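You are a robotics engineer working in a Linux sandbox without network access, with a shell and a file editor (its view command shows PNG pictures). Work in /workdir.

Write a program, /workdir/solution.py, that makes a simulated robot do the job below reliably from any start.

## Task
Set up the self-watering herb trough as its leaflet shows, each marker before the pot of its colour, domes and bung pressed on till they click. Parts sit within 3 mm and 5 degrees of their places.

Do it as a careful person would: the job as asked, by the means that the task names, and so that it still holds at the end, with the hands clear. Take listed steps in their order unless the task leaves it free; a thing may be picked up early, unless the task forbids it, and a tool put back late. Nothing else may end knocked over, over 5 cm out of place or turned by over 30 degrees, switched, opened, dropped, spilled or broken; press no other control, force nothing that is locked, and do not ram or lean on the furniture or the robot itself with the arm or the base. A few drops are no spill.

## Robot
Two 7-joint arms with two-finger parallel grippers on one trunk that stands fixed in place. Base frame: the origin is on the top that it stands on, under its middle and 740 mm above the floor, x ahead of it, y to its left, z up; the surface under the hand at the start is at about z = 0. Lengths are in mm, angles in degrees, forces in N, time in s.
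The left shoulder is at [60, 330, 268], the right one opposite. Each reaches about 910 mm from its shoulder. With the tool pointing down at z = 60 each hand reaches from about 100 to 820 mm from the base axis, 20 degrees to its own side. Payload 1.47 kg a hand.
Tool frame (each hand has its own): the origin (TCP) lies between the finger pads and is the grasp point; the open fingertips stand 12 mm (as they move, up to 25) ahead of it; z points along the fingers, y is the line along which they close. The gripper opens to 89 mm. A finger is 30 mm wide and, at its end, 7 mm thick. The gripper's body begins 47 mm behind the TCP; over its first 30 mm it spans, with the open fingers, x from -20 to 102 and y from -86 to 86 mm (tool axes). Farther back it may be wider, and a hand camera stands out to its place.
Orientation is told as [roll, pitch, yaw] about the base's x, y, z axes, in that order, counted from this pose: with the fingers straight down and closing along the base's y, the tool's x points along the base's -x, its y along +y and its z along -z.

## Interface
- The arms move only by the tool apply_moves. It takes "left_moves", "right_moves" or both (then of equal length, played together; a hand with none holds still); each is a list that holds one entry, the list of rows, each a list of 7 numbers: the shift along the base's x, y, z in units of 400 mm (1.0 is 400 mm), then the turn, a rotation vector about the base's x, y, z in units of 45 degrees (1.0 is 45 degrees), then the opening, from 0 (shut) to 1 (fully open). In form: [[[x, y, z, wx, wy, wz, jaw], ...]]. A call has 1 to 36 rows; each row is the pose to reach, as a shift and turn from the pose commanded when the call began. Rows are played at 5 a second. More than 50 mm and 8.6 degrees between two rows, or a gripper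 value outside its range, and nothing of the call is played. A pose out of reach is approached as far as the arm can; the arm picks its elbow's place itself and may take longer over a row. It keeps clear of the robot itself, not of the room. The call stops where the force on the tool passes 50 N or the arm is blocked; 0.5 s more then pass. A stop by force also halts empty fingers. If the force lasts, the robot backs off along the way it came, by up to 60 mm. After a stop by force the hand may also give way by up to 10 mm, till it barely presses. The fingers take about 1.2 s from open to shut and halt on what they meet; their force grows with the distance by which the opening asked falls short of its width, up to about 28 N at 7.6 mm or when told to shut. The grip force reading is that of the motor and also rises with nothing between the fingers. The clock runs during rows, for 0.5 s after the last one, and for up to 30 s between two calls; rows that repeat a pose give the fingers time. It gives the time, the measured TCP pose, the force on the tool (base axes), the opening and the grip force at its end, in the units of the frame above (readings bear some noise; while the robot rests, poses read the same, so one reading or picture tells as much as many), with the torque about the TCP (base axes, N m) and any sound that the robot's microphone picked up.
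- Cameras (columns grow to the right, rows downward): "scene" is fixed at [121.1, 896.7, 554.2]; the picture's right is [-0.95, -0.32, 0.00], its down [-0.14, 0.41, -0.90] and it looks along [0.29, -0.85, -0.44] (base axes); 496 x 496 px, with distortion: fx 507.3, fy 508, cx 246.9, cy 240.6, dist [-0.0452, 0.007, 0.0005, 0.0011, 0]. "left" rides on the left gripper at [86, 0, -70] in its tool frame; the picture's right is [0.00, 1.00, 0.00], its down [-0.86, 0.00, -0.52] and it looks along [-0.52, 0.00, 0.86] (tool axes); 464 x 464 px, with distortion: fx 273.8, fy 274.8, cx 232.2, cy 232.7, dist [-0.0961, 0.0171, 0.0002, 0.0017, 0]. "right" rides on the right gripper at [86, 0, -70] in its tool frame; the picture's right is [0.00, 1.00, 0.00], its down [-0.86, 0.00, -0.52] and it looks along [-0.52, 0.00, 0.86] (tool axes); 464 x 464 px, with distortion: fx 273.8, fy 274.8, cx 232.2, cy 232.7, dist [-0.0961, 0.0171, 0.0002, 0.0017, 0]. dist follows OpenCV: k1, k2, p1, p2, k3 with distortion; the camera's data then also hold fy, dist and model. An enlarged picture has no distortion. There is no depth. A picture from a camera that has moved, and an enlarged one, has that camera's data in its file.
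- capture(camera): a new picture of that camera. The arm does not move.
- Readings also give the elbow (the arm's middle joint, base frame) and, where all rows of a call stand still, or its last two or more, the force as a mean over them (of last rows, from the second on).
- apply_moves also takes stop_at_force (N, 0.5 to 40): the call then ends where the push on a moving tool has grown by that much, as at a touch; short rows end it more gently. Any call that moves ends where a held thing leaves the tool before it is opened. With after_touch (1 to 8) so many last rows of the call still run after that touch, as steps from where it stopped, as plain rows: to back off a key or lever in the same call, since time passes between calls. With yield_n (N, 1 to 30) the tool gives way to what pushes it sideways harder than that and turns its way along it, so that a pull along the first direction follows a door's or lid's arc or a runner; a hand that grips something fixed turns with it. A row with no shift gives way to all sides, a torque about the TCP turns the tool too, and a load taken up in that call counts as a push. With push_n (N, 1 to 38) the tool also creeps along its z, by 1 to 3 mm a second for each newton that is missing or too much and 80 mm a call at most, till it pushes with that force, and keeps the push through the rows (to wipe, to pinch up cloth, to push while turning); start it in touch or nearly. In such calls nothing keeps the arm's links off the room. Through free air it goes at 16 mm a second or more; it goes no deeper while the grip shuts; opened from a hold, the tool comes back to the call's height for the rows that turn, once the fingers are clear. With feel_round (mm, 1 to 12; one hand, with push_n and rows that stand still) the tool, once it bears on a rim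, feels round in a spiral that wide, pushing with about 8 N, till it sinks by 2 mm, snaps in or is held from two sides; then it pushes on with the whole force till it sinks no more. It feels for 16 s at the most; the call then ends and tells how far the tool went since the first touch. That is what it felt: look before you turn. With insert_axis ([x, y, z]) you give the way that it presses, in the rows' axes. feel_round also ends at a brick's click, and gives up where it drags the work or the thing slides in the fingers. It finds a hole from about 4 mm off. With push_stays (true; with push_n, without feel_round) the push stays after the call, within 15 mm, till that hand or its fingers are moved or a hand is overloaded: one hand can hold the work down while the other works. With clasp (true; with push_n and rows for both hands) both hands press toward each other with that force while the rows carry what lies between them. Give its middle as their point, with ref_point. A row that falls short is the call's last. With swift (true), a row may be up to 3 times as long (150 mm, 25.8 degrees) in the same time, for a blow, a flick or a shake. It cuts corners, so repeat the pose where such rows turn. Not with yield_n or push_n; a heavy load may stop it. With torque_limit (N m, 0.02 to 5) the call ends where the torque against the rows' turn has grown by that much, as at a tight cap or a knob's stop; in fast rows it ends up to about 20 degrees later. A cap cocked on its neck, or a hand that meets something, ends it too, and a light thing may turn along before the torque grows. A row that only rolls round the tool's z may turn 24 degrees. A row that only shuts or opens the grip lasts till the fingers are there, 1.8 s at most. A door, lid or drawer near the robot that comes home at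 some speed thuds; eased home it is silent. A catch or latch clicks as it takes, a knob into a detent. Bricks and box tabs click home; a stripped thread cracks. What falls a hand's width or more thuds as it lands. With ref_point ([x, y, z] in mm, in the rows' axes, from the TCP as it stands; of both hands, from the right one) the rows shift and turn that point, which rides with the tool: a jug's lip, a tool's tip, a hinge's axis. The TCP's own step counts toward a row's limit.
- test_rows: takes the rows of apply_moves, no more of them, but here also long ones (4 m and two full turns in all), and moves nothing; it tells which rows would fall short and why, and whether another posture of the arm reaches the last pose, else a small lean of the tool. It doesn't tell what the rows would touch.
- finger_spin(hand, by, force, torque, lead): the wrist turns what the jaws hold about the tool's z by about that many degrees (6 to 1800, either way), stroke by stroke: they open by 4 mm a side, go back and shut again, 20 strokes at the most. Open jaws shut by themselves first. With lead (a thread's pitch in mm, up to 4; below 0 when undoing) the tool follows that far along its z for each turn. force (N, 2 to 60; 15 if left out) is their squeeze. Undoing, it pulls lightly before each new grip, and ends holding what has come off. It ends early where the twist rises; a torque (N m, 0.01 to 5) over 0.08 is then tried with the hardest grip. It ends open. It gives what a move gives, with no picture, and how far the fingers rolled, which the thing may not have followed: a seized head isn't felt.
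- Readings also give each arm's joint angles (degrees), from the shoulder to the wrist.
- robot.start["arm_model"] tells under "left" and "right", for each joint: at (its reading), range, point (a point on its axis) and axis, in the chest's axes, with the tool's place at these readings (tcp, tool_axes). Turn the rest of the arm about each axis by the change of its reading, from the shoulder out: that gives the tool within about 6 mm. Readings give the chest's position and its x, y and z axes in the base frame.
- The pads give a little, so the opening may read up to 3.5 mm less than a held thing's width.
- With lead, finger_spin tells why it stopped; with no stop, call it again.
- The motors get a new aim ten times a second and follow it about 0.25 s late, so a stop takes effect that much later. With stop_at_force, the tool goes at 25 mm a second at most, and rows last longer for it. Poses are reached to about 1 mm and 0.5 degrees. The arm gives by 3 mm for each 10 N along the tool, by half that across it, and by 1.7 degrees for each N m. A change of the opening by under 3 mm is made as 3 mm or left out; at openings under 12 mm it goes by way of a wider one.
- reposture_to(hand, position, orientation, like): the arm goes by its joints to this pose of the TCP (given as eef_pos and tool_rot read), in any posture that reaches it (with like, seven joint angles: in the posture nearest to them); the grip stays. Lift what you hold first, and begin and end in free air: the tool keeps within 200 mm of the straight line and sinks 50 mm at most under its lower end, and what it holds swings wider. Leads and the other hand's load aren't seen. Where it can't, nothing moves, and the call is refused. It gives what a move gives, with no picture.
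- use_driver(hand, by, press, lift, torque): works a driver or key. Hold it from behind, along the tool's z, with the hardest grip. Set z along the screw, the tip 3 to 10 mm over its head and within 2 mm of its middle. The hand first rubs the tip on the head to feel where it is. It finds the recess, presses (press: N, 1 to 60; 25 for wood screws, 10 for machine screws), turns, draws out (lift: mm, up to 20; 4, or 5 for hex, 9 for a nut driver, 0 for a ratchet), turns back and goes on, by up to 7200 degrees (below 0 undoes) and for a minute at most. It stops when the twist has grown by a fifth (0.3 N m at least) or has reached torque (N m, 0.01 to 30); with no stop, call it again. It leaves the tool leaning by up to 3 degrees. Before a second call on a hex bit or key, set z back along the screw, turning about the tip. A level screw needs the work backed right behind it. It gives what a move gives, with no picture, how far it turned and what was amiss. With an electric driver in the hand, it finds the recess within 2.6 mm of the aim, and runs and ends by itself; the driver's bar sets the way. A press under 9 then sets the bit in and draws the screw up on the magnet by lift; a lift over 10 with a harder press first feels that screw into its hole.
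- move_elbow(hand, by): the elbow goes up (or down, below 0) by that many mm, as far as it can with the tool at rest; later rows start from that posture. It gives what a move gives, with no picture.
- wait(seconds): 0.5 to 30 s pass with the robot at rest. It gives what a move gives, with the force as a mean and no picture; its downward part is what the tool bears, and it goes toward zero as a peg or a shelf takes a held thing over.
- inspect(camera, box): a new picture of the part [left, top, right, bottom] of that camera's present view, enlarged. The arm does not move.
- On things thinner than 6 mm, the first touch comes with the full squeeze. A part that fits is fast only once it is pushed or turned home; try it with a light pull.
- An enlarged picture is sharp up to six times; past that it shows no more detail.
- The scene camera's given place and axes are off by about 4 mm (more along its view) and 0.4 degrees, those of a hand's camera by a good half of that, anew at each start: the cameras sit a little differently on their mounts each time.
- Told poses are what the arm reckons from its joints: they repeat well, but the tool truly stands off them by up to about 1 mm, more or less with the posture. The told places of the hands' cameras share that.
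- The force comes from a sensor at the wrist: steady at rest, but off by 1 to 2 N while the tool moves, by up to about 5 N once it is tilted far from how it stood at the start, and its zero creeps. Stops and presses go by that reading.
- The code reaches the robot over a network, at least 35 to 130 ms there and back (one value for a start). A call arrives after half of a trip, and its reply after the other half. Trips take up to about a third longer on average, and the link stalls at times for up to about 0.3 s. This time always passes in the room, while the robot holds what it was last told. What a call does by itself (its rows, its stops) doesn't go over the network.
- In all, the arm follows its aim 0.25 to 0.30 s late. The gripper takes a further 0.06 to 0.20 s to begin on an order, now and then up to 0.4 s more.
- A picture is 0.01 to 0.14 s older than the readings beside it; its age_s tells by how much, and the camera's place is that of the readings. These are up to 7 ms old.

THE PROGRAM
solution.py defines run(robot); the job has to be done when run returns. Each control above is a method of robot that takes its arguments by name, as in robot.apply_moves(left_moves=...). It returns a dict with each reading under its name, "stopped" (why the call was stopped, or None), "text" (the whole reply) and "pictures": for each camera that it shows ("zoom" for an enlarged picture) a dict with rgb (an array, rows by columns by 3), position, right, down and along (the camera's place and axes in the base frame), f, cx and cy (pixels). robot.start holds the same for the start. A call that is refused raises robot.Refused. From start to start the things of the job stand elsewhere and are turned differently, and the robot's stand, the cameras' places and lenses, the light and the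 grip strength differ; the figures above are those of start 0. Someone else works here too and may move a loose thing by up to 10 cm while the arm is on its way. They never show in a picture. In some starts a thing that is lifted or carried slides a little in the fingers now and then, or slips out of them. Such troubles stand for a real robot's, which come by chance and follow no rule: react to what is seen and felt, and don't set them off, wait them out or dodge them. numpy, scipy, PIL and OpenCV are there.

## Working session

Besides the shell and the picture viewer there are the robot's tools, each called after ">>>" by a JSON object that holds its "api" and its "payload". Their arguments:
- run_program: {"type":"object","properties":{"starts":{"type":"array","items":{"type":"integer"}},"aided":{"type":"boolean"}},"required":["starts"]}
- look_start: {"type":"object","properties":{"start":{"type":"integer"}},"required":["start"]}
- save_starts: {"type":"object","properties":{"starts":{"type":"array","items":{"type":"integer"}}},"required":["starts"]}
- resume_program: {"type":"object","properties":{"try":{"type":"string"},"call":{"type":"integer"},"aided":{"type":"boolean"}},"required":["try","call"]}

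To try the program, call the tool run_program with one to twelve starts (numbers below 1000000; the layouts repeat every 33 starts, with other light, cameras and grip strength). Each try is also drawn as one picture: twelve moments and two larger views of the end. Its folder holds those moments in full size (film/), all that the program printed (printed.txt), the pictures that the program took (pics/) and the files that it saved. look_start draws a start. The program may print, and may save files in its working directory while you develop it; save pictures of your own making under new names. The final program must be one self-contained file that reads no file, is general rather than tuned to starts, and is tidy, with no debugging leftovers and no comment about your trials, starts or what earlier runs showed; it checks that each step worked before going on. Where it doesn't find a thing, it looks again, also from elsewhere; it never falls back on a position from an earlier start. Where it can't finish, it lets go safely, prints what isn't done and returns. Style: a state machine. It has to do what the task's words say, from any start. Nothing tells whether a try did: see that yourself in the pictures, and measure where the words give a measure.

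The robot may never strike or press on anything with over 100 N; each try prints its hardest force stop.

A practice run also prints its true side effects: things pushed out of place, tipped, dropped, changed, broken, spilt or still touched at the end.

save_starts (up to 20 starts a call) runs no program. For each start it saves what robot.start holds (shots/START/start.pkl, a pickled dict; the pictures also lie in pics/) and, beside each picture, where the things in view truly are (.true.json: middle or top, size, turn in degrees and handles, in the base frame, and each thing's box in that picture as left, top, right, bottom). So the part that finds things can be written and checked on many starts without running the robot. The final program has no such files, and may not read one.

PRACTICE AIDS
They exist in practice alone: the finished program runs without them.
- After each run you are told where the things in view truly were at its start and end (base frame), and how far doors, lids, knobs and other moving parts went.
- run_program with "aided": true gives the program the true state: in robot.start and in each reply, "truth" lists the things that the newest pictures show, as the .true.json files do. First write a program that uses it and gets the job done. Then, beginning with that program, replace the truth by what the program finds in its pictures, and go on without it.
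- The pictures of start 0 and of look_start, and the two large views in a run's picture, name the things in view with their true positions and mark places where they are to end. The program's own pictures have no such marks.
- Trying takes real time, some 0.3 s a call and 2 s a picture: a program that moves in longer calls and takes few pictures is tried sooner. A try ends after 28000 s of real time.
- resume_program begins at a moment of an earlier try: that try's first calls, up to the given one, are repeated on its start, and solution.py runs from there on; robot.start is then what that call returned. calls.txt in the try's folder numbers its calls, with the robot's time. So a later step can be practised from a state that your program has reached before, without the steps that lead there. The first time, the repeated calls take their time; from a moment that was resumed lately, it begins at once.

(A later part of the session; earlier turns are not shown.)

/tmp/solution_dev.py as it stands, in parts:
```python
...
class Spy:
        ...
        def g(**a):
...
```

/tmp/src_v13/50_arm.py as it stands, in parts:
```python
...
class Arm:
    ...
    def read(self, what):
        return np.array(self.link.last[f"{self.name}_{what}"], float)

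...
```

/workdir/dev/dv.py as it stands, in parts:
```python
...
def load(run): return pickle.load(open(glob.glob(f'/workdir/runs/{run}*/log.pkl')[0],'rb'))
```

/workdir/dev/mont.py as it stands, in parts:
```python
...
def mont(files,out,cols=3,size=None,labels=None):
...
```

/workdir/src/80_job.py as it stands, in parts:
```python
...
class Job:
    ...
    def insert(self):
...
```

>>> {"api": "run_program", "payload": {"starts": [3003,3008,3013,3018,3022,3031], "aided": false}}

```text
start 3003: the program ran to its end; ended at 807 s after 434 calls; force stops 0; side effects: none; picture: runs/056_start3003/film.png
truly, at the start (base frame, mm): stoneware trough middle [341.0, 26.0, 27.0], turned -91.0 degrees; trough deck middle [480.0, 25.0, 10.0], turned -90.0 degrees; wick stick middle [181.0, 304.0, 39.0], turned -82.0 degrees; basil seedling pot middle [440.0, 335.0, 38.0], turned 117.0 degrees; basil marker middle [202.0, -346.0, 29.0], turned -78.0 degrees; wick stick middle [188.0, 254.0, 39.0], turned -82.0 degrees; mint seedling pot middle [567.0, 421.0, 38.0], turned -94.0 degrees; mint marker middle [170.0, -190.0, 29.0], turned -78.0 degrees; wick stick middle [195.0, 205.0, 39.0], turned -82.0 degrees; thyme seedling pot middle [193.0, 14.0, 38.0], turned 31.0 degrees; thyme marker middle [186.0, -268.0, 29.0], turned -78.0 degrees; level float middle [202.0, 155.0, 48.0], turned -82.0 degrees; seedling dome middle [339.0, -506.0, 32.0], turned -49.0 degrees; seedling dome middle [289.0, -384.0, 32.0], turned 27.0 degrees; seedling dome middle [568.0, -304.0, 32.0], turned -156.0 degrees; filler bung middle [425.0, -175.0, 11.0], turned -22.0 degrees
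truly, at the end (base frame, mm): stoneware trough middle [341.0, 27.0, 27.0], turned -91.0 degrees; trough deck middle [342.0, 27.0, 50.0], turned -91.0 degrees; wick stick middle [355.0, -28.0, 42.0], turned -112.0 degrees; basil seedling pot middle [359.0, 129.0, 86.0], turned 85.0 degrees; basil marker middle [304.0, 130.0, 72.0], turned 89.0 degrees; wick stick middle [356.0, 51.0, 42.0], turned -98.0 degrees; mint seedling pot middle [357.0, 51.0, 86.0], turned 160.0 degrees; mint marker middle [303.0, 51.0, 72.0], turned -91.0 degrees; wick stick middle [357.0, 129.0, 42.0], turned -53.0 degrees; thyme seedling pot middle [356.0, -27.0, 86.0], turned 16.0 degrees; thyme marker middle [301.0, -27.0, 72.0], turned -91.0 degrees; level float middle [367.0, -92.0, 51.0], turned -98.0 degrees; seedling dome middle [357.0, 51.0, 128.0], turned 44.0 degrees; seedling dome middle [359.0, 129.0, 128.0], turned 97.0 degrees; seedling dome middle [356.0, -27.0, 128.0], turned -112.0 degrees; filler bung middle [319.0, -89.0, 51.0], turned -8.0 degrees
The herb trough is set up.

start 3008: the program ran to its end; ended at 1083 s after 568 calls; force stops 0; side effects: none; picture: runs/056_start3008/film.png
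truly, at the start (base frame, mm): stoneware trough middle [177.0, -54.0, 27.0], turned 89.0 degrees; trough deck middle [453.0, -140.0, 10.0], turned -85.0 degrees; wick stick middle [345.0, 276.0, 39.0], turned -87.0 degrees; basil seedling pot middle [397.0, 377.0, 38.0], turned -173.0 degrees; basil marker middle [159.0, -468.0, 29.0], turned -111.0 degrees; wick stick middle [347.0, 226.0, 39.0], turned -87.0 degrees; mint seedling pot middle [250.0, 281.0, 38.0], turned -61.0 degrees; mint marker middle [218.0, -319.0, 29.0], turned -111.0 degrees; wick stick middle [350.0, 176.0, 39.0], turned -87.0 degrees; thyme seedling pot middle [548.0, 240.0, 38.0], turned -73.0 degrees; thyme marker middle [188.0, -394.0, 29.0], turned -111.0 degrees; level float middle [352.0, 126.0, 48.0], turned -87.0 degrees; seedling dome middle [527.0, -378.0, 32.0], turned -63.0 degrees; seedling dome middle [344.0, -580.0, 32.0], turned 102.0 degrees; seedling dome middle [324.0, -266.0, 32.0], turned -32.0 degrees; filler bung middle [297.0, -392.0, 11.0], turned -112.0 degrees
truly, at the end (base frame, mm): stoneware trough middle [177.0, -54.0, 27.0], turned 89.0 degrees; trough deck middle [178.0, -53.0, 50.0], turned -91.0 degrees; basil seedling pot middle [194.0, 50.0, 86.0], turned 156.0 degrees; basil marker middle [141.0, 50.0, 72.0], turned 89.0 degrees; mint seedling pot middle [194.0, -30.0, 86.0], turned -122.0 degrees; mint marker middle [139.0, -28.0, 72.0], turned -91.0 degrees; thyme seedling pot middle [192.0, -106.0, 86.0], turned -2.0 degrees; thyme marker middle [137.0, -105.0, 72.0], turned 89.0 degrees; level float middle [203.0, -172.0, 51.0], turned -102.0 degrees; seedling dome middle [192.0, -106.0, 128.0], turned -7.0 degrees; seedling dome middle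 [194.0, -30.0, 128.0], turned -152.0 degrees; seedling dome middle [194.0, 50.0, 128.0], turned 27.0 degrees; filler bung middle [155.0, -168.0, 51.0], turned -83.0 degrees
The herb trough is set up.

start 3013: the program ran to its end; ended at 694 s after 408 calls; force stops 0; side effects: none; picture: runs/056_start3013/film.png
truly, at the start (base frame, mm): stoneware trough middle [333.0, -116.0, 27.0], turned -85.0 degrees; trough deck middle [480.0, -125.0, 10.0], turned -90.0 degrees; basil seedling pot middle [216.0, 393.0, 38.0], turned 11.0 degrees; basil marker middle [237.0, -507.0, 29.0], turned -79.0 degrees; wick stick middle [158.0, 196.0, 39.0], turned -61.0 degrees; mint seedling pot middle [336.0, 349.0, 38.0], turned 37.0 degrees; mint marker middle [206.0, -350.0, 29.0], turned -79.0 degrees; wick stick middle [182.0, 152.0, 39.0], turned -61.0 degrees; thyme seedling pot middle [371.0, 188.0, 38.0], turned -18.0 degrees; thyme marker middle [222.0, -429.0, 29.0], turned -79.0 degrees; level float middle [206.0, 108.0, 48.0], turned -61.0 degrees; seedling dome middle [419.0, -499.0, 32.0], turned -67.0 degrees; seedling dome middle [458.0, -625.0, 32.0], turned -53.0 degrees; filler bung middle [356.0, -377.0, 11.0], turned 2.0 degrees; herb trough leaflet middle [646.0, -125.0, 133.0], turned -90.0 degrees; wick block middle [170.0, 174.0, 11.0], turned -61.0 degrees
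truly, at the end (base frame, mm): stoneware trough middle [333.0, -116.0, 27.0], turned -85.0 degrees; trough deck middle [334.0, -117.0, 50.0], turned -85.0 degrees; basil seedling pot middle [341.0, -15.0, 86.0], turned -59.0 degrees; basil marker middle [286.0, -19.0, 72.0], turned 95.0 degrees; mint seedling pot middle [347.0, -92.0, 86.0], turned -18.0 degrees; mint marker middle [293.0, -96.0, 72.0], turned 95.0 degrees; wick stick middle [340.0, -14.0, 42.0], turned -56.0 degrees; thyme seedling pot middle [353.0, -170.0, 86.0], turned -44.0 degrees; thyme marker middle [299.0, -174.0, 72.0], turned 95.0 degrees; level float middle [371.0, -232.0, 51.0], turned -116.0 degrees; seedling dome middle [353.0, -170.0, 128.0], turned 66.0 degrees; seedling dome middle [341.0, -15.0, 128.0], turned 12.0 degrees; seedling dome middle [347.0, -92.0, 128.0], turned 12.0 degrees; filler bung middle [323.0, -234.0, 51.0], turned 21.0 degrees; label block middle [222.0, -429.0, 9.0], turned -79.0 degrees
The herb trough is set up.

start 3018: the program ran to its end; ended at 709 s after 398 calls; force stops 0; side effects: none; picture: runs/056_start3018/film.png
truly, at the start (base frame, mm): stoneware trough middle [262.0, 132.0, 27.0], turned -85.0 degrees; trough deck middle [430.0, 125.0, 10.0], turned -90.0 degrees; wick stick middle [301.0, 514.0, 39.0], turned -69.0 degrees; basil seedling pot middle [211.0, 559.0, 38.0], turned 163.0 degrees; basil marker middle [205.0, -247.0, 29.0], turned -92.0 degrees; wick stick middle [319.0, 468.0, 39.0], turned -69.0 degrees; mint seedling pot middle [451.0, 333.0, 38.0], turned -90.0 degrees; mint marker middle [211.0, -87.0, 29.0], turned -92.0 degrees; wick stick middle [336.0, 421.0, 39.0], turned -69.0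 degrees; thyme seedling pot middle [73.0, 131.0, 38.0], turned -76.0 degrees; thyme marker middle [208.0, -167.0, 29.0], turned -92.0 degrees; level float middle [354.0, 374.0, 48.0], turned -69.0 degrees; seedling dome middle [52.0, -184.0, 32.0], turned -125.0 degrees; seedling dome middle [538.0, -243.0, 32.0], turned 174.0 degrees; seedling dome middle [382.0, -287.0, 32.0], turned -159.0 degrees; filler bung middle [151.0, -39.0, 11.0], turned 171.0 degrees
truly, at the end (base frame, mm): stoneware trough middle [263.0, 132.0, 27.0], turned -85.0 degrees; trough deck middle [263.0, 133.0, 50.0], turned -85.0 degrees; wick stick middle [275.0, 158.0, 42.0], turned -139.0 degrees; basil seedling pot middle [268.0, 236.0, 86.0], turned 76.0 degrees; basil marker middle [214.0, 231.0, 72.0], turned 95.0 degrees; wick stick middle [268.0, 235.0, 42.0], turned -124.0 degrees; mint seedling pot middle [276.0, 159.0, 86.0], turned -176.0 degrees; mint marker middle [222.0, 153.0, 72.0], turned -85.0 degrees; wick stick middle [282.0, 81.0, 42.0], turned -93.0 degrees; thyme seedling pot middle [283.0, 81.0, 86.0], turned -56.0 degrees; thyme marker middle [229.0, 76.0, 72.0], turned -85.0 degrees; level float middle [301.0, 18.0, 51.0], turned -139.0 degrees; seedling dome middle [283.0, 81.0, 128.0], turned -150.0 degrees; seedling dome middle [276.0, 159.0, 128.0], turned -135.0 degrees; seedling dome middle [268.0, 236.0, 128.0], turned -109.0 degrees; filler bung middle [253.0, 15.0, 51.0], turned 161.0 degrees
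The herb trough is set up.

start 3022: the program ran to its end; ended at 705 s after 397 calls; force stops 0; side effects: none; picture: runs/056_start3022/film.png
truly, at the start (base frame, mm): stoneware trough middle [304.0, -199.0, 27.0], turned -93.0 degrees; trough deck middle [450.0, -200.0, 10.0], turned 86.0 degrees; wick stick middle [269.0, 163.0, 39.0], turned -86.0 degrees; basil seedling pot middle [402.0, 47.0, 38.0], turned -162.0 degrees; basil marker middle [279.0, -578.0, 29.0], turned -102.0 degrees; wick stick middle [272.0, 114.0, 39.0], turned -86.0 degrees; mint seedling pot middle [390.0, 142.0, 38.0], turned -164.0 degrees; mint marker middle [312.0, -421.0, 29.0], turned -102.0 degrees; wick stick middle [275.0, 64.0, 39.0], turned -86.0 degrees; thyme seedling pot middle [94.0, 114.0, 38.0], turned -8.0 degrees; thyme marker middle [295.0, -500.0, 29.0], turned -102.0 degrees; level float middle [278.0, 14.0, 48.0], turned -86.0 degrees; seedling dome middle [575.0, -540.0, 32.0], turned 112.0 degrees; seedling dome middle [167.0, -397.0, 32.0], turned 106.0 degrees; seedling dome middle [403.0, -436.0, 32.0], turned 107.0 degrees; filler bung middle [385.0, -557.0, 11.0], turned -83.0 degrees
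truly, at the end (base frame, mm): stoneware trough middle [305.0, -199.0, 27.0], turned -93.0 degrees; trough deck middle [306.0, -198.0, 50.0], turned -93.0 degrees; wick stick middle [325.0, -97.0, 42.0], turned -104.0 degrees; basil seedling pot middle [325.0, -97.0, 86.0], turned -165.0 degrees; basil marker middle [271.0, -94.0, 72.0], turned 87.0 degrees; wick stick middle [317.0, -253.0, 42.0], turned -134.0 degrees; mint seedling pot middle [322.0, -175.0, 86.0], turned -162.0 degrees; mint marker middle [267.0, -172.0, 72.0], turned 87.0 degrees; wick stick middle [321.0, -175.0, 42.0], turned -119.0 degrees; thyme seedling pot middle [318.0, -253.0, 86.0], turned -26.0 degrees; thyme marker middle [264.0, -251.0, 72.0], turned 87.0 degrees; level float middle [327.0, -317.0, 51.0], turned -149.0 degrees; seedling dome middle [322.0, -175.0, 128.0], turned 152.0 degrees; seedling dome middle [318.0, -253.0, 128.0], turned 148.0 degrees; seedling dome middle [325.0, -97.0, 128.0], turned 164.0 degrees; filler bung middle [279.0, -313.0, 51.0], turned -55.0 degrees
The herb trough is set up.

start 3031: the program ran to its end; ended at 710 s after 426 calls; force stops 0; side effects: none; picture: runs/056_start3031/film.png
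truly, at the start (base frame, mm): stoneware trough middle [324.0, -19.0, 27.0], turned -94.0 degrees; trough deck middle [472.0, -34.0, 10.0], turned -91.0 degrees; wick stick middle [296.0, 346.0, 39.0], turned -100.0 degrees; basil seedling pot middle [157.0, -98.0, 38.0], turned -72.0 degrees; basil marker middle [252.0, -417.0, 29.0], turned -92.0 degrees; wick stick middle [287.0, 297.0, 39.0], turned -100.0 degrees; mint seedling pot middle [173.0, 105.0, 38.0], turned 82.0 degrees; mint marker middle [257.0, -257.0, 29.0], turned -92.0 degrees; wick stick middle [278.0, 247.0, 39.0], turned -100.0 degrees; thyme seedling pot middle [496.0, 338.0, 38.0], turned 30.0 degrees; thyme marker middle [255.0, -337.0, 29.0], turned -92.0 degrees; level float middle [269.0, 198.0, 48.0], turned -100.0 degrees; seedling dome middle [483.0, -268.0, 32.0], turned 9.0 degrees; seedling dome middle [422.0, -386.0, 32.0], turned 122.0 degrees; seedling dome middle [324.0, -553.0, 32.0], turned 175.0 degrees; filler bung middle [182.0, -356.0, 11.0], turned 88.0 degrees
truly, at the end (base frame, mm): stoneware trough middle [325.0, -18.0, 27.0], turned -94.0 degrees; trough deck middle [326.0, -18.0, 50.0], turned -94.0 degrees; wick stick middle [346.0, 83.0, 42.0], turned -134.0 degrees; basil seedling pot middle [346.0, 84.0, 86.0], turned -75.0 degrees; basil marker middle [292.0, 87.0, 72.0], turned -94.0 degrees; wick stick middle [336.0, -73.0, 42.0], turned -133.0 degrees; mint seedling pot middle [342.0, 4.0, 86.0], turned 79.0 degrees; mint marker middle [288.0, 9.0, 72.0], turned 87.0 degrees; wick stick middle [341.0, 5.0, 42.0], turned -88.0 degrees; thyme seedling pot middle [337.0, -74.0, 86.0], turned -34.0 degrees; thyme marker middle [283.0, -69.0, 72.0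], turned -94.0 degrees; level float middle [345.0, -138.0, 51.0], turned -134.0 degrees; seedling dome middle [337.0, -74.0, 128.0], turned 34.0 degrees; seedling dome middle [342.0, 4.0, 128.0], turned -165.0 degrees; seedling dome middle [346.0, 84.0, 128.0], turned -84.0 degrees; filler bung middle [297.0, -132.0, 51.0], turned -111.0 degrees
The herb trough is set up.
```

```bash
cd /workdir; cat final_solution.py dev/endprobe.py > solution.py
```

```text
(no output)
```

>>> {"api": "resume_program", "payload": {"try": "056_start3003", "call": 434, "aided": true}}

```text
start 3003: the program ran to its end; ended at 835 s after 20 calls; force stops 0; side effects: none; picture: runs/057_start3003/film.png
truly, at the start (base frame, mm): stoneware trough middle [341.0, 26.0, 27.0], turned -91.0 degrees; trough deck middle [480.0, 25.0, 10.0], turned -90.0 degrees; wick stick middle [181.0, 304.0, 39.0], turned -82.0 degrees; basil seedling pot middle [440.0, 335.0, 38.0], turned 117.0 degrees; basil marker middle [202.0, -346.0, 29.0], turned -78.0 degrees; wick stick middle [188.0, 254.0, 39.0], turned -82.0 degrees; mint seedling pot middle [567.0, 421.0, 38.0], turned -94.0 degrees; mint marker middle [170.0, -190.0, 29.0], turned -78.0 degrees; wick stick middle [195.0, 205.0, 39.0], turned -82.0 degrees; thyme seedling pot middle [193.0, 14.0, 38.0], turned 31.0 degrees; thyme marker middle [186.0, -268.0, 29.0], turned -78.0 degrees; level float middle [202.0, 155.0, 48.0], turned -82.0 degrees; seedling dome middle [339.0, -506.0, 32.0], turned -49.0 degrees; seedling dome middle [289.0, -384.0, 32.0], turned 27.0 degrees; seedling dome middle [568.0, -304.0, 32.0], turned -156.0 degrees; filler bung middle [425.0, -175.0, 11.0], turned -22.0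 degrees
truly, at the end (base frame, mm): stoneware trough middle [341.0, 27.0, 27.0], turned -91.0 degrees; trough deck middle [342.0, 27.0, 50.0], turned -91.0 degrees; basil seedling pot middle [359.0, 129.0, 86.0], turned 85.0 degrees; basil marker middle [304.0, 130.0, 72.0], turned 89.0 degrees; mint seedling pot middle [357.0, 51.0, 86.0], turned 160.0 degrees; mint marker middle [303.0, 51.0, 72.0], turned -91.0 degrees; thyme seedling pot middle [356.0, -27.0, 86.0], turned 16.0 degrees; thyme marker middle [301.0, -27.0, 72.0], turned -91.0 degrees; level float middle [367.0, -92.0, 51.0], turned -98.0 degrees; seedling dome middle [357.0, 51.0, 128.0], turned 44.0 degrees; seedling dome middle [359.0, 129.0, 128.0], turned 97.0 degrees; seedling dome middle [356.0, -27.0, 128.0], turned -112.0 degrees; filler bung middle [319.0, -89.0, 51.0], turned -8.0 degrees; wick block middle [191.0, 229.0, 11.0], turned -82.0 degrees
deck tilt 0 | mm off/lean: wi 1.0/1, wi 0.7/1, wi 0.9/0, fl 0.7/0, bu 0.4/0, bpo 1.2/0, mpo 0.6/0, tpo 1.0/0, bma 0.4/0, mma 0.9/0, tma 0.7/0, do 2.0/0, do 1.6/0, do 1.8/0
```

>>> {"api": "resume_program", "payload": {"try": "056_start3008", "call": 568, "aided": true}}

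```text
start 3008: the program ran to its end; ended at 1109 s after 16 calls; force stops 0; side effects: none; picture: runs/058_start3008/film.png
truly, at the start (base frame, mm): stoneware trough middle [177.0, -54.0, 27.0], turned 89.0 degrees; trough deck middle [453.0, -140.0, 10.0], turned -85.0 degrees; wick stick middle [345.0, 276.0, 39.0], turned -87.0 degrees; basil seedling pot middle [397.0, 377.0, 38.0], turned -173.0 degrees; basil marker middle [159.0, -468.0, 29.0], turned -111.0 degrees; wick stick middle [347.0, 226.0, 39.0], turned -87.0 degrees; mint seedling pot middle [250.0, 281.0, 38.0], turned -61.0 degrees; mint marker middle [218.0, -319.0, 29.0], turned -111.0 degrees; wick stick middle [350.0, 176.0, 39.0], turned -87.0 degrees; thyme seedling pot middle [548.0, 240.0, 38.0], turned -73.0 degrees; thyme marker middle [188.0, -394.0, 29.0], turned -111.0 degrees; level float middle [352.0, 126.0, 48.0], turned -87.0 degrees; seedling dome middle [527.0, -378.0, 32.0], turned -63.0 degrees; seedling dome middle [344.0, -580.0, 32.0], turned 102.0 degrees; seedling dome middle [324.0, -266.0, 32.0], turned -32.0 degrees; filler bung middle [297.0, -392.0, 11.0], turned -112.0 degrees
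truly, at the end (base frame, mm): stoneware trough middle [177.0, -54.0, 27.0], turned 89.0 degrees; trough deck middle [178.0, -53.0, 50.0], turned -91.0 degrees; basil seedling pot middle [194.0, 50.0, 86.0], turned 156.0 degrees; basil marker middle [141.0, 50.0, 72.0], turned 89.0 degrees; mint seedling pot middle [194.0, -30.0, 86.0], turned -122.0 degrees; mint marker middle [139.0, -28.0, 72.0], turned -91.0 degrees; thyme seedling pot middle [192.0, -106.0, 86.0], turned -2.0 degrees; thyme marker middle [137.0, -105.0, 72.0], turned 89.0 degrees; level float middle [203.0, -172.0, 51.0], turned -102.0 degrees; seedling dome middle [192.0, -106.0, 128.0], turned -7.0 degrees; seedling dome middle [194.0, -30.0, 128.0], turned -152.0 degrees; seedling dome middle [194.0, 50.0, 128.0], turned 27.0 degrees; filler bung middle [155.0, -168.0, 51.0], turned -83.0 degrees; wick block middle [349.0, 201.0, 11.0], turned -87.0 degrees
deck tilt 0 | mm off/lean: wi 0.6/1, wi 1.0/0, wi 0.6/2, fl 0.8/1, bu 0.7/0, bpo 1.3/0, mpo 1.7/0, tpo 1.7/0, bma 0.9/0, mma 0.5/0, tma 1.2/0, do 2.0/0, do 2.2/0, do 2.3/0
```

>>> {"api": "resume_program", "payload": {"try": "056_start3013", "call": 408, "aided": true}}

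```text
start 3013: the program ran to its end; ended at 724 s after 22 calls; force stops 0; side effects: none; picture: runs/059_start3013/film.png
truly, at the start (base frame, mm): stoneware trough middle [333.0, -116.0, 27.0], turned -85.0 degrees; trough deck middle [480.0, -125.0, 10.0], turned -90.0 degrees; basil seedling pot middle [216.0, 393.0, 38.0], turned 11.0 degrees; basil marker middle [237.0, -507.0, 29.0], turned -79.0 degrees; wick stick middle [158.0, 196.0, 39.0], turned -61.0 degrees; mint seedling pot middle [336.0, 349.0, 38.0], turned 37.0 degrees; mint marker middle [206.0, -350.0, 29.0], turned -79.0 degrees; wick stick middle [182.0, 152.0, 39.0], turned -61.0 degrees; thyme seedling pot middle [371.0, 188.0, 38.0], turned -18.0 degrees; thyme marker middle [222.0, -429.0, 29.0], turned -79.0 degrees; level float middle [206.0, 108.0, 48.0], turned -61.0 degrees; seedling dome middle [419.0, -499.0, 32.0], turned -67.0 degrees; seedling dome middle [458.0, -625.0, 32.0], turned -53.0 degrees; filler bung middle [356.0, -377.0, 11.0], turned 2.0 degrees; herb trough leaflet middle [646.0, -125.0, 133.0], turned -90.0 degrees; wick block middle [170.0, 174.0, 11.0], turned -61.0 degrees
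truly, at the end (base frame, mm): stoneware trough middle [333.0, -116.0, 27.0], turned -85.0 degrees; trough deck middle [334.0, -117.0, 50.0], turned -85.0 degrees; basil seedling pot middle [341.0, -15.0, 86.0], turned -59.0 degrees; basil marker middle [286.0, -19.0, 72.0], turned 95.0 degrees; mint seedling pot middle [347.0, -92.0, 86.0], turned -18.0 degrees; thyme seedling pot middle [353.0, -170.0, 86.0], turned -44.0 degrees; thyme marker middle [299.0, -174.0, 72.0], turned 95.0 degrees; level float middle [371.0, -232.0, 51.0], turned -116.0 degrees; seedling dome middle [353.0, -170.0, 128.0], turned 66.0 degrees; seedling dome middle [341.0, -15.0, 128.0], turned 12.0 degrees; seedling dome middle [347.0, -92.0, 128.0], turned 12.0 degrees; filler bung middle [323.0, -234.0, 51.0], turned 21.0 degrees; label block middle [222.0, -429.0, 9.0], turned -79.0 degrees
deck tilt 0 | mm off/lean: wi 0.5/0, wi 0.5/0, wick:unseen, fl 1.1/0, bu 0.9/0, bpo 1.3/0, mpo 0.9/0, tpo 0.8/0, bma 0.6/0, mma 0.8/0, tma 0.6/0, do 2.0/0, do 1.8/0, do 1.7/0
```

>>> {"api": "resume_program", "payload": {"try": "056_start3018", "call": 398, "aided": true}}

```text
start 3018: the program ran to its end; ended at 720 s after 10 calls; force stops 0; side effects: none; picture: runs/060_start3018/film.png
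truly, at the start (base frame, mm): stoneware trough middle [262.0, 132.0, 27.0], turned -85.0 degrees; trough deck middle [430.0, 125.0, 10.0], turned -90.0 degrees; wick stick middle [301.0, 514.0, 39.0], turned -69.0 degrees; basil seedling pot middle [211.0, 559.0, 38.0], turned 163.0 degrees; basil marker middle [205.0, -247.0, 29.0], turned -92.0 degrees; wick stick middle [319.0, 468.0, 39.0], turned -69.0 degrees; mint seedling pot middle [451.0, 333.0, 38.0], turned -90.0 degrees; mint marker middle [211.0, -87.0, 29.0], turned -92.0 degrees; wick stick middle [336.0, 421.0, 39.0], turned -69.0 degrees; thyme seedling pot middle [73.0, 131.0, 38.0], turned -76.0 degrees; thyme marker middle [208.0, -167.0, 29.0], turned -92.0 degrees; level float middle [354.0, 374.0, 48.0], turned -69.0 degrees; seedling dome middle [52.0, -184.0, 32.0], turned -125.0 degrees; seedling dome middle [538.0, -243.0, 32.0], turned 174.0 degrees; seedling dome middle [382.0, -287.0, 32.0], turned -159.0 degrees; filler bung middle [151.0, -39.0, 11.0], turned 171.0 degrees
truly, at the end (base frame, mm): stoneware trough middle [263.0, 132.0, 27.0], turned -85.0 degrees; trough deck middle [263.0, 133.0, 50.0], turned -85.0 degrees; basil seedling pot middle [268.0, 236.0, 86.0], turned 76.0 degrees; basil marker middle [214.0, 231.0, 72.0], turned 95.0 degrees; mint seedling pot middle [276.0, 159.0, 86.0], turned -176.0 degrees; mint marker middle [222.0, 153.0, 72.0], turned -85.0 degrees; thyme seedling pot middle [283.0, 81.0, 86.0], turned -56.0 degrees; thyme marker middle [229.0, 76.0, 72.0], turned -85.0 degrees; level float middle [301.0, 18.0, 51.0], turned -139.0 degrees; seedling dome middle [283.0, 81.0, 128.0], turned -150.0 degrees; seedling dome middle [276.0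, 159.0, 128.0], turned -135.0 degrees; seedling dome middle [268.0, 236.0, 128.0], turned -109.0 degrees; filler bung middle [253.0, 15.0, 51.0], turned 161.0 degrees; label block middle [209.0, -167.0, 9.0], turned -92.0 degrees; wick block middle [328.0, 444.0, 11.0], turned -69.0 degrees
deck tilt 0 | mm off/lean: wi 1.1/0, wi 0.6/1, wi 0.7/1, fl 0.5/1, bu 0.6/0, bpo 0.5/0, mpo 1.5/0, tpo 1.2/0, bma 0.3/0, mma 1.1/0, tma 1.0/0, do 1.6/0, do 2.1/0, do 1.9/0
```

>>> {"api": "resume_program", "payload": {"try": "056_start3022", "call": 397, "aided": true}}

```text
start 3022: the program ran to its end; ended at 713 s after 8 calls; force stops 0; side effects: none; picture: runs/061_start3022/film.png
truly, at the start (base frame, mm): stoneware trough middle [304.0, -199.0, 27.0], turned -93.0 degrees; trough deck middle [450.0, -200.0, 10.0], turned 86.0 degrees; wick stick middle [269.0, 163.0, 39.0], turned -86.0 degrees; basil seedling pot middle [402.0, 47.0, 38.0], turned -162.0 degrees; basil marker middle [279.0, -578.0, 29.0], turned -102.0 degrees; wick stick middle [272.0, 114.0, 39.0], turned -86.0 degrees; mint seedling pot middle [390.0, 142.0, 38.0], turned -164.0 degrees; mint marker middle [312.0, -421.0, 29.0], turned -102.0 degrees; wick stick middle [275.0, 64.0, 39.0], turned -86.0 degrees; thyme seedling pot middle [94.0, 114.0, 38.0], turned -8.0 degrees; thyme marker middle [295.0, -500.0, 29.0], turned -102.0 degrees; level float middle [278.0, 14.0, 48.0], turned -86.0 degrees; seedling dome middle [575.0, -540.0, 32.0], turned 112.0 degrees; seedling dome middle [167.0, -397.0, 32.0], turned 106.0 degrees; seedling dome middle [403.0, -436.0, 32.0], turned 107.0 degrees; filler bung middle [385.0, -557.0, 11.0], turned -83.0 degrees
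truly, at the end (base frame, mm): stoneware trough middle [305.0, -199.0, 27.0], turned -93.0 degrees; trough deck middle [306.0, -198.0, 50.0], turned -93.0 degrees; basil seedling pot middle [325.0, -97.0, 86.0], turned -165.0 degrees; basil marker middle [271.0, -94.0, 72.0], turned 87.0 degrees; mint seedling pot middle [322.0, -175.0, 86.0], turned -162.0 degrees; mint marker middle [267.0, -172.0, 72.0], turned 87.0 degrees; thyme seedling pot middle [318.0, -253.0, 86.0], turned -26.0 degrees; thyme marker middle [264.0, -251.0, 72.0], turned 87.0 degrees; level float middle [327.0, -317.0, 51.0], turned -149.0 degrees; seedling dome middle [322.0, -175.0, 128.0], turned 152.0 degrees; seedling dome middle [318.0, -253.0, 128.0], turned 148.0 degrees; seedling dome middle [325.0, -97.0, 128.0], turned 164.0 degrees; filler bung middle [279.0, -313.0, 51.0], turned -55.0 degrees; herb trough leaflet middle [646.0, -225.0, 133.0], turned -90.0 degrees; wick block middle [274.0, 89.0, 11.0], turned -87.0 degrees
deck tilt 0 | mm off/lean: wi 0.5/0, wi 0.6/0, wi 0.7/0, fl 0.6/1, bu 0.4/0, bpo 0.2/0, mpo 0.9/0, tpo 0.8/0, bma 0.2/0, mma 0.2/0, tma 1.2/0, do 1.5/0, do 1.7/0, do 1.7/0
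```

>>> {"api": "resume_program", "payload": {"try": "056_start3031", "call": 426, "aided": true}}

```text
start 3031: the program ran to its end; ended at 737 s after 20 calls; force stops 0; side effects: none; picture: runs/062_start3031/film.png
truly, at the start (base frame, mm): stoneware trough middle [324.0, -19.0, 27.0], turned -94.0 degrees; trough deck middle [472.0, -34.0, 10.0], turned -91.0 degrees; wick stick middle [296.0, 346.0, 39.0], turned -100.0 degrees; basil seedling pot middle [157.0, -98.0, 38.0], turned -72.0 degrees; basil marker middle [252.0, -417.0, 29.0], turned -92.0 degrees; wick stick middle [287.0, 297.0, 39.0], turned -100.0 degrees; mint seedling pot middle [173.0, 105.0, 38.0], turned 82.0 degrees; mint marker middle [257.0, -257.0, 29.0], turned -92.0 degrees; wick stick middle [278.0, 247.0, 39.0], turned -100.0 degrees; thyme seedling pot middle [496.0, 338.0, 38.0], turned 30.0 degrees; thyme marker middle [255.0, -337.0, 29.0], turned -92.0 degrees; level float middle [269.0, 198.0, 48.0], turned -100.0 degrees; seedling dome middle [483.0, -268.0, 32.0], turned 9.0 degrees; seedling dome middle [422.0, -386.0, 32.0], turned 122.0 degrees; seedling dome middle [324.0, -553.0, 32.0], turned 175.0 degrees; filler bung middle [182.0, -356.0, 11.0], turned 88.0 degrees
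truly, at the end (base frame, mm): stoneware trough middle [325.0, -18.0, 27.0], turned -94.0 degrees; trough deck middle [326.0, -18.0, 50.0], turned -94.0 degrees; basil seedling pot middle [346.0, 84.0, 86.0], turned -75.0 degrees; basil marker middle [292.0, 87.0, 72.0], turned -94.0 degrees; mint seedling pot middle [342.0, 4.0, 86.0], turned 79.0 degrees; mint marker middle [288.0, 9.0, 72.0], turned 87.0 degrees; thyme seedling pot middle [337.0, -74.0, 86.0], turned -34.0 degrees; thyme marker middle [283.0, -69.0, 72.0], turned -94.0 degrees; level float middle [345.0, -138.0, 51.0], turned -134.0 degrees; seedling dome middle [337.0, -74.0, 128.0], turned 34.0 degrees; seedling dome middle [342.0, 4.0, 128.0], turned -165.0 degrees; seedling dome middle [346.0, 84.0, 128.0], turned -84.0 degrees; filler bung middle [297.0, -132.0, 51.0], turned -111.0 degrees; wick block middle [283.0, 272.0, 11.0], turned -100.0 degrees
deck tilt 0 | mm off/lean: wi 0.8/0, wi 0.7/0, wi 0.7/0, fl 0.8/1, bu 0.7/0, bpo 1.2/0, mpo 1.2/0, tpo 1.3/0, bma 0.9/0, mma 0.6/0, tma 0.5/0, do 1.9/0, do 1.9/0, do 2.0/0
```

```bash
cd /workdir; cp final_solution.py solution.py; cmp solution.py runs/056_start3003/solution.py && echo "final restored"
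```

```text
final restored
```

```bash
cd /workdir; ls runs/056_start3013/film; awk '{print $4}' runs/056_start3013/calls.txt | sort | uniq -c; head -5 runs/056_start3013/calls.txt; ls runs/056_start3013/pics | grep png | tr '\n' ' ' | cut -c1-900; cat runs/056_start3013/pics/$(ls runs/056_start3013/pics | grep json | sed -n 60p) | tr -d ' \n' | cut -c1-500; cat dev/mont.py | head -20
```

```text
00_0s.png
01_23s.png
02_68s.png
03_93s.png
04_126s.png
05_167s.png
06_224s.png
07_281s.png
08_353s.png
09_449s.png
10_590s.png
11_694s.png
    243 apply_moves
     16 capture
    120 inspect
     13 reposture_to
     16 test_rows
1 3.9 s reposture_to
2 5.1 s apply_moves
3 5.1 s inspect
4 5.2 s inspect
5 8.9 s reposture_to
000_left.png 000_right.png 000_scene.png 004_zoom.png 005_zoom.png 009_zoom.png 010_zoom.png 013_left.png 016_left.png 018_left.png 021_left.png 023_left.png 029_right.png 032_right.png 034_right.png 037_right.png 039_right.png 047_zoom.png 050_zoom.png 052_left.png 058_left.png 061_left.png 062_left.png 064_left.png 071_zoom.png 072_left.png 080_zoom.png 082_zoom.png 088_zoom.png 090_zoom.png 091_zoom.png 093_zoom.png 098_zoom.png 104_zoom.png 107_zoom.png 112_zoom.png 115_zoom.png 116_zoom.png 118_zoom.png 123_zoom.png 129_zoom.png 131_zoom.png 137_zoom.png 139_zoom.png 140_zoom.png 142_zoom.png 147_zoom.png 155_zoom.png 157_zoom.png 162_zoom.png 164_zoom.png 165_zoom.png 168_zoom.png 172_zoom.png 175_zoom.png 178_zoom.png 183_zoom.png 185_zoom.png 186_zoom.png 188_zoom.png 193_zoom.png 204_zoom.png 206_zoom.png 212_zoom.png 214_zoom.png 215_zoom.png 217_zoom.png 221_zoom.png 227_zoom.
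{"position":[408.1,-227.2,161.8],"right":[0.0792,-0.9969,-0.0065],"down":[-0.8526,-0.0711,0.5177],"along":[-0.5165,-0.0355,-0.8556],"f":648.2,"cx":233.1,"cy":166.8,"age_s":0.042}
import sys,cv2,numpy as np
def mont(files,out,cols=3,size=None,labels=None):
    ims=[cv2.imread(f) if isinstance(f,str) else f for f in files]
    if size is None: size=max(max(i.shape[:2]) for i in ims)
    o=[]
    for k,i in enumerate(ims):
        s=size/max(i.shape[:2]); j=cv2.resize(i,None,fx=s,fy=s,interpolation=cv2.INTER_AREA if s<1 else cv2.INTER_CUBIC) if s!=1 else i.copy()
        c=np.zeros((size,size,3),np.uint8); c[:j.shape[0],:j.shape[1]]=j[:size,:size]
        l=labels[k] if labels else (files[k][-30:] if isinstance(files[k],str) else str(k))
        cv2.putText(c,l,(3,12),0,0.4,(0,0,0),3);cv2.putText(c,l,(3,12),0,0.4,(0,255,255),1)
        o.append(c)
    while len(o)%cols:o.append(np.zeros_like(o[0]))
    cv2.imwrite(out,np.vstack([np.hstack(o[i:i+cols]) for i in range(0,len(o),cols)]))
if __name__=='__main__':
    mont(sys.argv[4:],sys.argv[1],int(sys.argv[2]),int(sys.argv[3]) or None)
```

```bash
cd /workdir; python - <<'EOF'
import sys,glob,re; sys.path.insert(0,'/workdir/dev')
from mont import mont
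fs=[f for f in sorted(glob.glob('runs/056_start3013/pics/*_zoom.png')) if 160<=int(f.split('/')[-1][:3])<=300]
fs=fs[::2][:24]
mont(fs,'/tmp/a.png',8,160,[f.split('/')[-1][:3] for f in fs])
# call sequences: where did extra captures (surveys) or long gaps occur
for r in sorted(glob.glob('runs/049_*')+glob.glob('runs/056_*')):
    L=[l.split() for l in open(r+'/calls.txt')]
    caps=[float(l[1]) for l in L if l[3]=='capture']
    groups=[]
    for t in caps:
        if groups and t-groups[-1][-1]<15: groups[-1].append(t)
        else: groups.append([t])
    print(r[5:],len(L),L[-1][1],[(round(g[0]),len(g)) for g in groups], open(r+'/printed.txt').read().strip())
EOF
```

```text
049_start2001 412 721.1 [(15, 10), (77, 6)] The herb trough is set up.
049_start2002 531 1017.0 [(14, 10), (74, 6), (352, 10), (405, 20)] The herb trough is set up.
049_start2003 376 617.0 [(13, 10), (71, 6)] The herb trough is set up.
049_start2004 457 780.2 [(14, 10), (64, 6)] The herb trough is set up.
049_start2005 471 829.1 [(14, 10), (81, 6), (334, 10)] The herb trough is set up.
049_start2006 409 700.8 [(15, 10), (77, 6)] The herb trough is set up.
056_start3003 434 807.3 [(15, 10), (75, 6)] The herb trough is set up.
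056_start3008 568 1083.2 [(14, 10), (67, 6), (534, 10), (592, 20)] The herb trough is set up.
056_start3013 408 693.9 [(14, 10), (77, 6)] The herb trough is set up.
056_start3018 398 709.2 [(14, 10), (79, 6)] The herb trough is set up.
056_start3022 397 704.6 [(14, 10), (81, 6)] The herb trough is set up.
056_start3031 426 709.7 [(14, 10), (73, 6)] The herb trough is set up.
```

View /tmp/a.png

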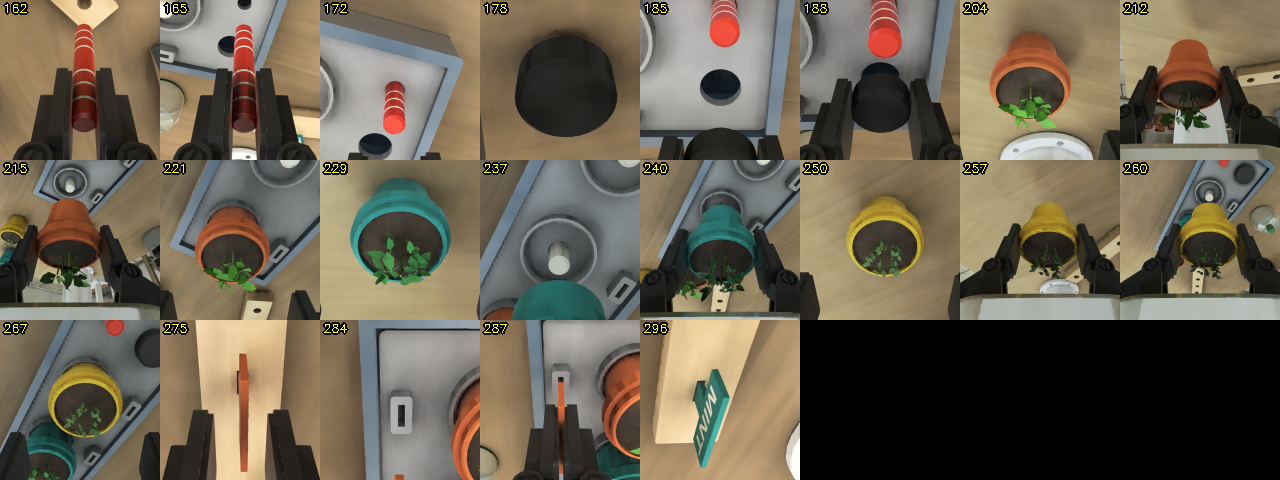

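```bash
cd /workdir; python - <<'EOF'
import sys,glob,re,os; sys.path.insert(0,'/workdir/dev')
from mont import mont
fs=[];ls=[]
for r,t in (('049_start2002',352),('049_start2005',334),('056_start3008',534)):
    L=[l.split() for l in open(f'runs/{r}/calls.txt')]
    pc=[(float(l[1]),l[3]) for l in L if l[3] in('capture','inspect')]
    pics=sorted(f for f in glob.glob(f'runs/{r}/pics/*.png') if not os.path.basename(f).startswith('000'))
    assert len(pc)==len(pics),(len(pc),len(pics))
    k=next(i for i,(tt,c) in enumerate(pc) if tt>=t-1 and c=='capture')
    after=[i for i in range(k,len(pc)) if pc[i][1]=='inspect'][:3]
    for i in list(range(k-5,k))+after: fs.append(pics[i]); ls.append(f"{r[-4:]} {pc[i][0]:.0f}s")
mont(fs,'/tmp/a.png',8,190,ls)
EOF
```

```text
(no output)
```

View /tmp/a.png

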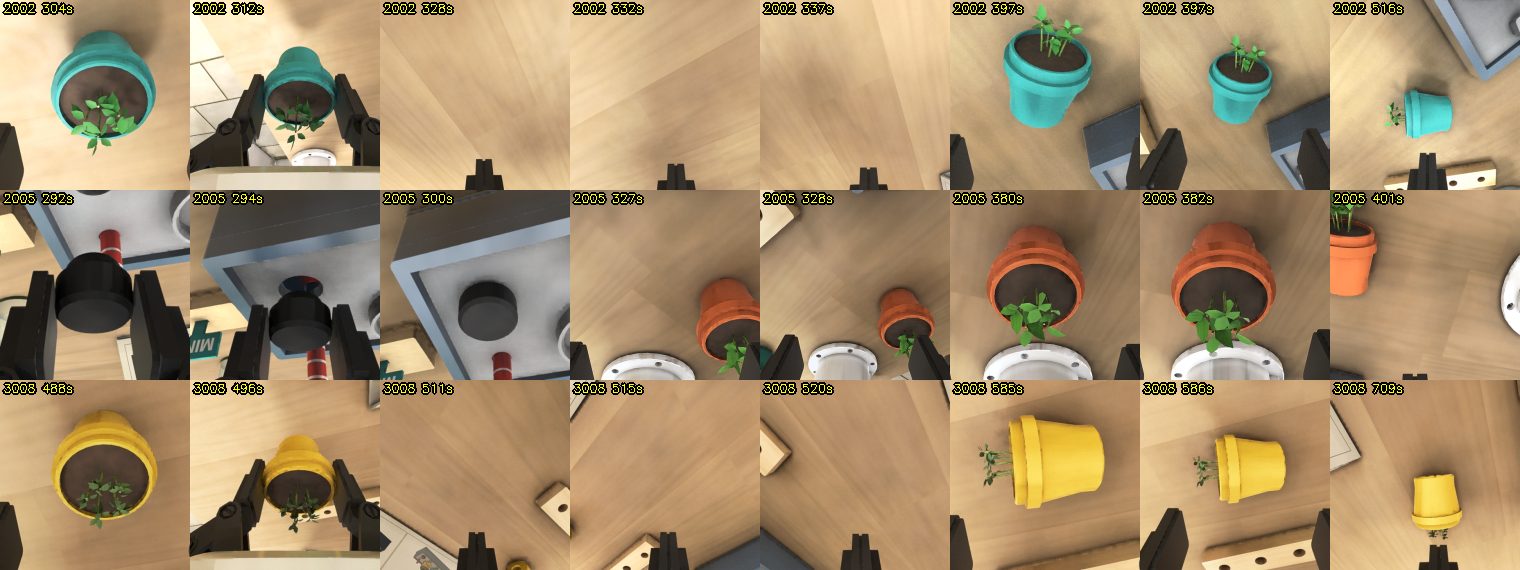

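```bash
cd /workdir; cat > dev/events.py <<'EOF'
import sys,glob,os,json,numpy as np; sys.path.insert(0,'/workdir/dev')
from mont import mont
fs=[];ls=[]
for r in sorted(sum((glob.glob(f'runs/{a}_*') for a in sys.argv[1:]),[])):
    L=[l.split() for l in open(f'{r}/calls.txt')]
    pc=[(float(l[1]),l[3]) for l in L if l[3] in('capture','inspect')]
    pics=sorted(f for f in glob.glob(f'{r}/pics/*.png') if not os.path.basename(f).startswith('000'))
    J=[json.load(open(f[:-3]+'json')) for f in pics]
    ev=[];i=0
    while i<len(J)-2:
        z=[J[i+k]['position'][2] for k in range(3)]; a=[np.degrees(np.arccos(np.clip(np.dot(J[i+k]['right'],J[i+k+1]['right']),-1,1))) for k in range(2)]
        if np.ptp(z)<3 and min(a)>25 and abs(a[0]-a[1])<3 and pc[i][0]>90: ev.append(i); i+=3
        else: i+=1
    picks=sum(l[3]=='test_rows' for l in L)
    print(r[5:],'calls',len(L),'test_rows',picks,'studies at',[round(pc[i][0]) for i in ev])
    for i in ev:
        for k in (-2,-1,1): fs.append(pics[i+k]); ls.append(f"{r[-4:]} {pc[i+k][0]:.0f}s")
if fs: mont(fs,'/tmp/a.png',9,170,ls)
EOF
python dev/events.py 049 056
```

```text
049_start2001 calls 412 test_rows 16 studies at []
049_start2002 calls 531 test_rows 19 studies at [328, 361, 415, 516, 867]
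049_start2003 calls 376 test_rows 15 studies at []
049_start2004 calls 457 test_rows 18 studies at []
049_start2005 calls 471 test_rows 18 studies at [343, 401]
049_start2006 calls 409 test_rows 16 studies at []
056_start3003 calls 434 test_rows 17 studies at [442]
056_start3008 calls 568 test_rows 20 studies at [328, 511, 543, 601, 709]
056_start3013 calls 408 test_rows 16 studies at []
056_start3018 calls 398 test_rows 15 studies at []
056_start3022 calls 397 test_rows 16 studies at [406]
056_start3031 calls 426 test_rows 17 studies at []
```

View /tmp/a.png

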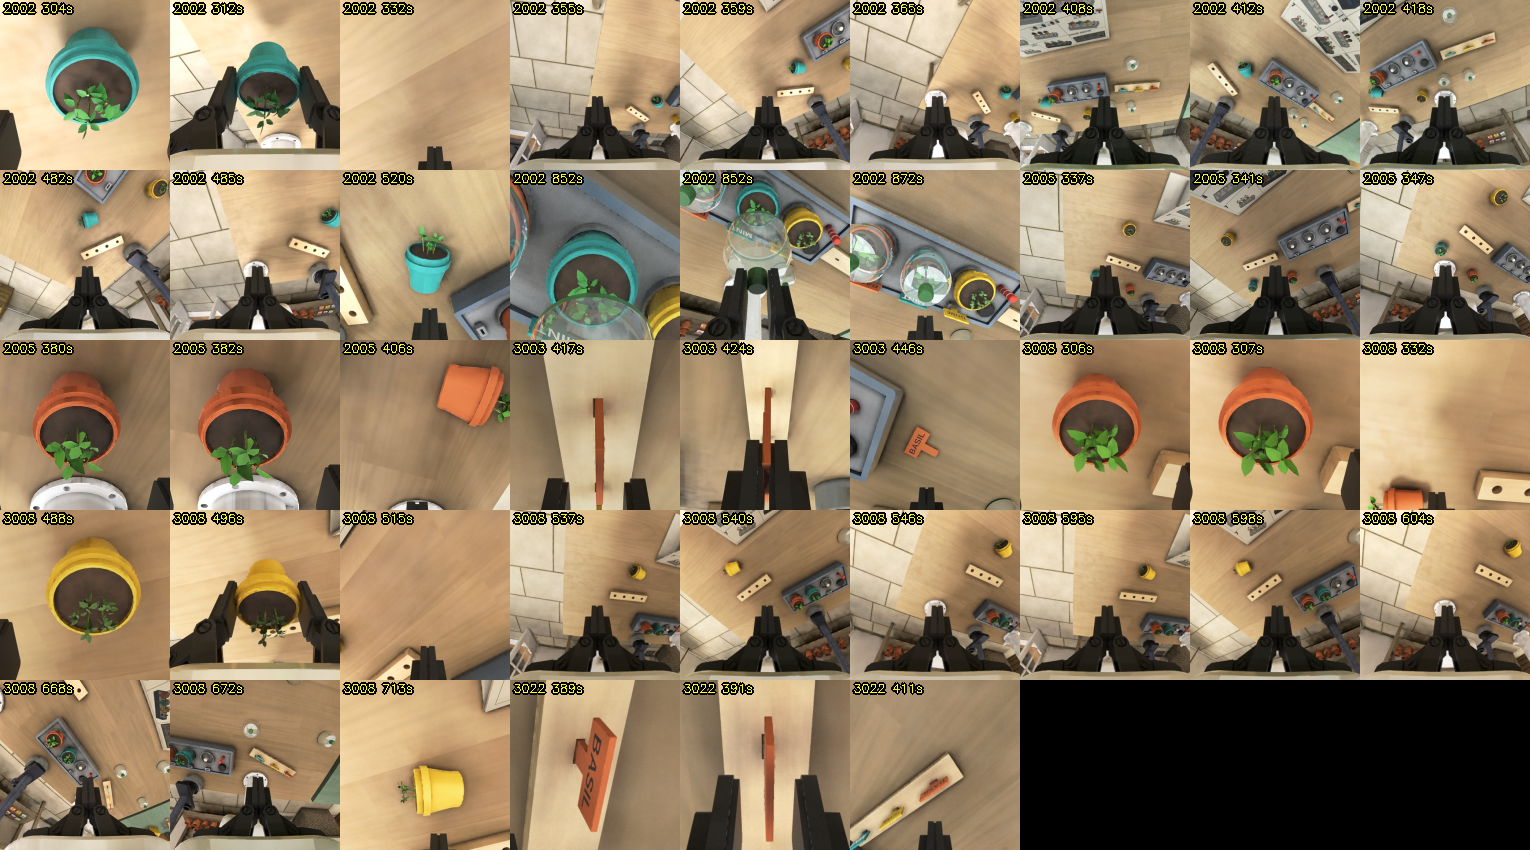

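```bash
cd /workdir; awk '$2>378 && $2<403' runs/049_start2005/calls.txt | tr '\n' ';'; echo; awk '$2>304 && $2<330' runs/056_start3008/calls.txt | tr '\n' ';'; echo;  awk '$2>850 && $2<880' runs/049_start2002/calls.txt | tr '\n' ';'; echo; for r in runs/04[3-6]_*; do awk -v r=${r:5} '/^==/{p=$2" "$3} /> recover/{print r, p, $0}' $r/log.txt | cut -c1-90; done; grep -h -B3 "> recover" runs/04[3-6]_*/log.txt | grep -o "stopped.*\|the [a-z]* hand.*" | cut -c1-150 | sort | uniq -c | head
```

```text
210 380.2 s apply_moves;211 380.2 s inspect;212 381.5 s apply_moves;213 381.5 s inspect;214 385.0 s apply_moves;215 386.8 s apply_moves;216 388.1 s apply_moves;217 389.4 s apply_moves;218 390.5 s apply_moves;219 392.2 s apply_moves;220 393.6 s apply_moves;221 397.2 s apply_moves;222 401.4 s apply_moves;223 401.4 s inspect;
174 305.5 s apply_moves;175 305.6 s inspect;176 306.9 s apply_moves;177 306.9 s inspect;178 310.0 s apply_moves;179 311.8 s apply_moves;180 313.1 s apply_moves;181 314.4 s apply_moves;182 315.6 s apply_moves;183 317.1 s apply_moves;184 318.5 s apply_moves;185 322.3 s apply_moves;186 327.7 s apply_moves;187 327.8 s inspect;
450 851.4 s apply_moves;451 851.6 s inspect;452 852.5 s inspect;453 854.0 s apply_moves;454 855.3 s apply_moves;455 857.0 s apply_moves;456 858.4 s apply_moves;457 861.5 s apply_moves;458 867.0 s apply_moves;459 867.2 s inspect;460 871.5 s apply_moves;461 871.7 s inspect;462 876.0 s apply_moves;463 876.1 s inspect;
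044_start150 wick t=186.5   >>> check_grip -> recover t=204.6
044_start150 wick t=186.5   >>> recover -> choose t=224.6
044_start152 dome t=750.9   >>> check_grip -> recover t=762.7
044_start152 dome t=750.9   >>> recover -> choose t=783.0
045_start158 basil marker   >>> check_grip -> recover t=428.8
045_start158 basil marker   >>> recover -> choose t=447.5
045_start159 basil pot   >>> check_grip -> recover t=360.1
045_start159 basil pot   >>> recover -> choose t=379.8
045_start160 deck t=46.6   >>> check_grip -> recover t=78.0
045_start160 deck t=46.6   >>> recover -> choose t=103.6
      1 stopped in row 18 (right hand): the held thing left the tool; the commanded pose is now the measured one
      2 stopped in row 4 (right hand): the held thing left the tool; the commanded pose is now the measured one
      1 stopped in row 7 (right hand): the held thing left the tool; the commanded pose is now the measured one
      1 stopped in row 9 (left hand): the held thing left the tool; the commanded pose is now the measured one
```

```bash
cd /workdir; cat > solution.py <<'EOF'
def run(robot):
    s=robot.start
    print(s['stopped'])
    print([(k,s[k]) for k in s if k.endswith(('eef_pos','tool_rot','opening','gripper_force','ft_force'))])
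    print([x for x in s['text'].split('\n') if 'heard' in x])
EOF
```

```text
(no output)
```

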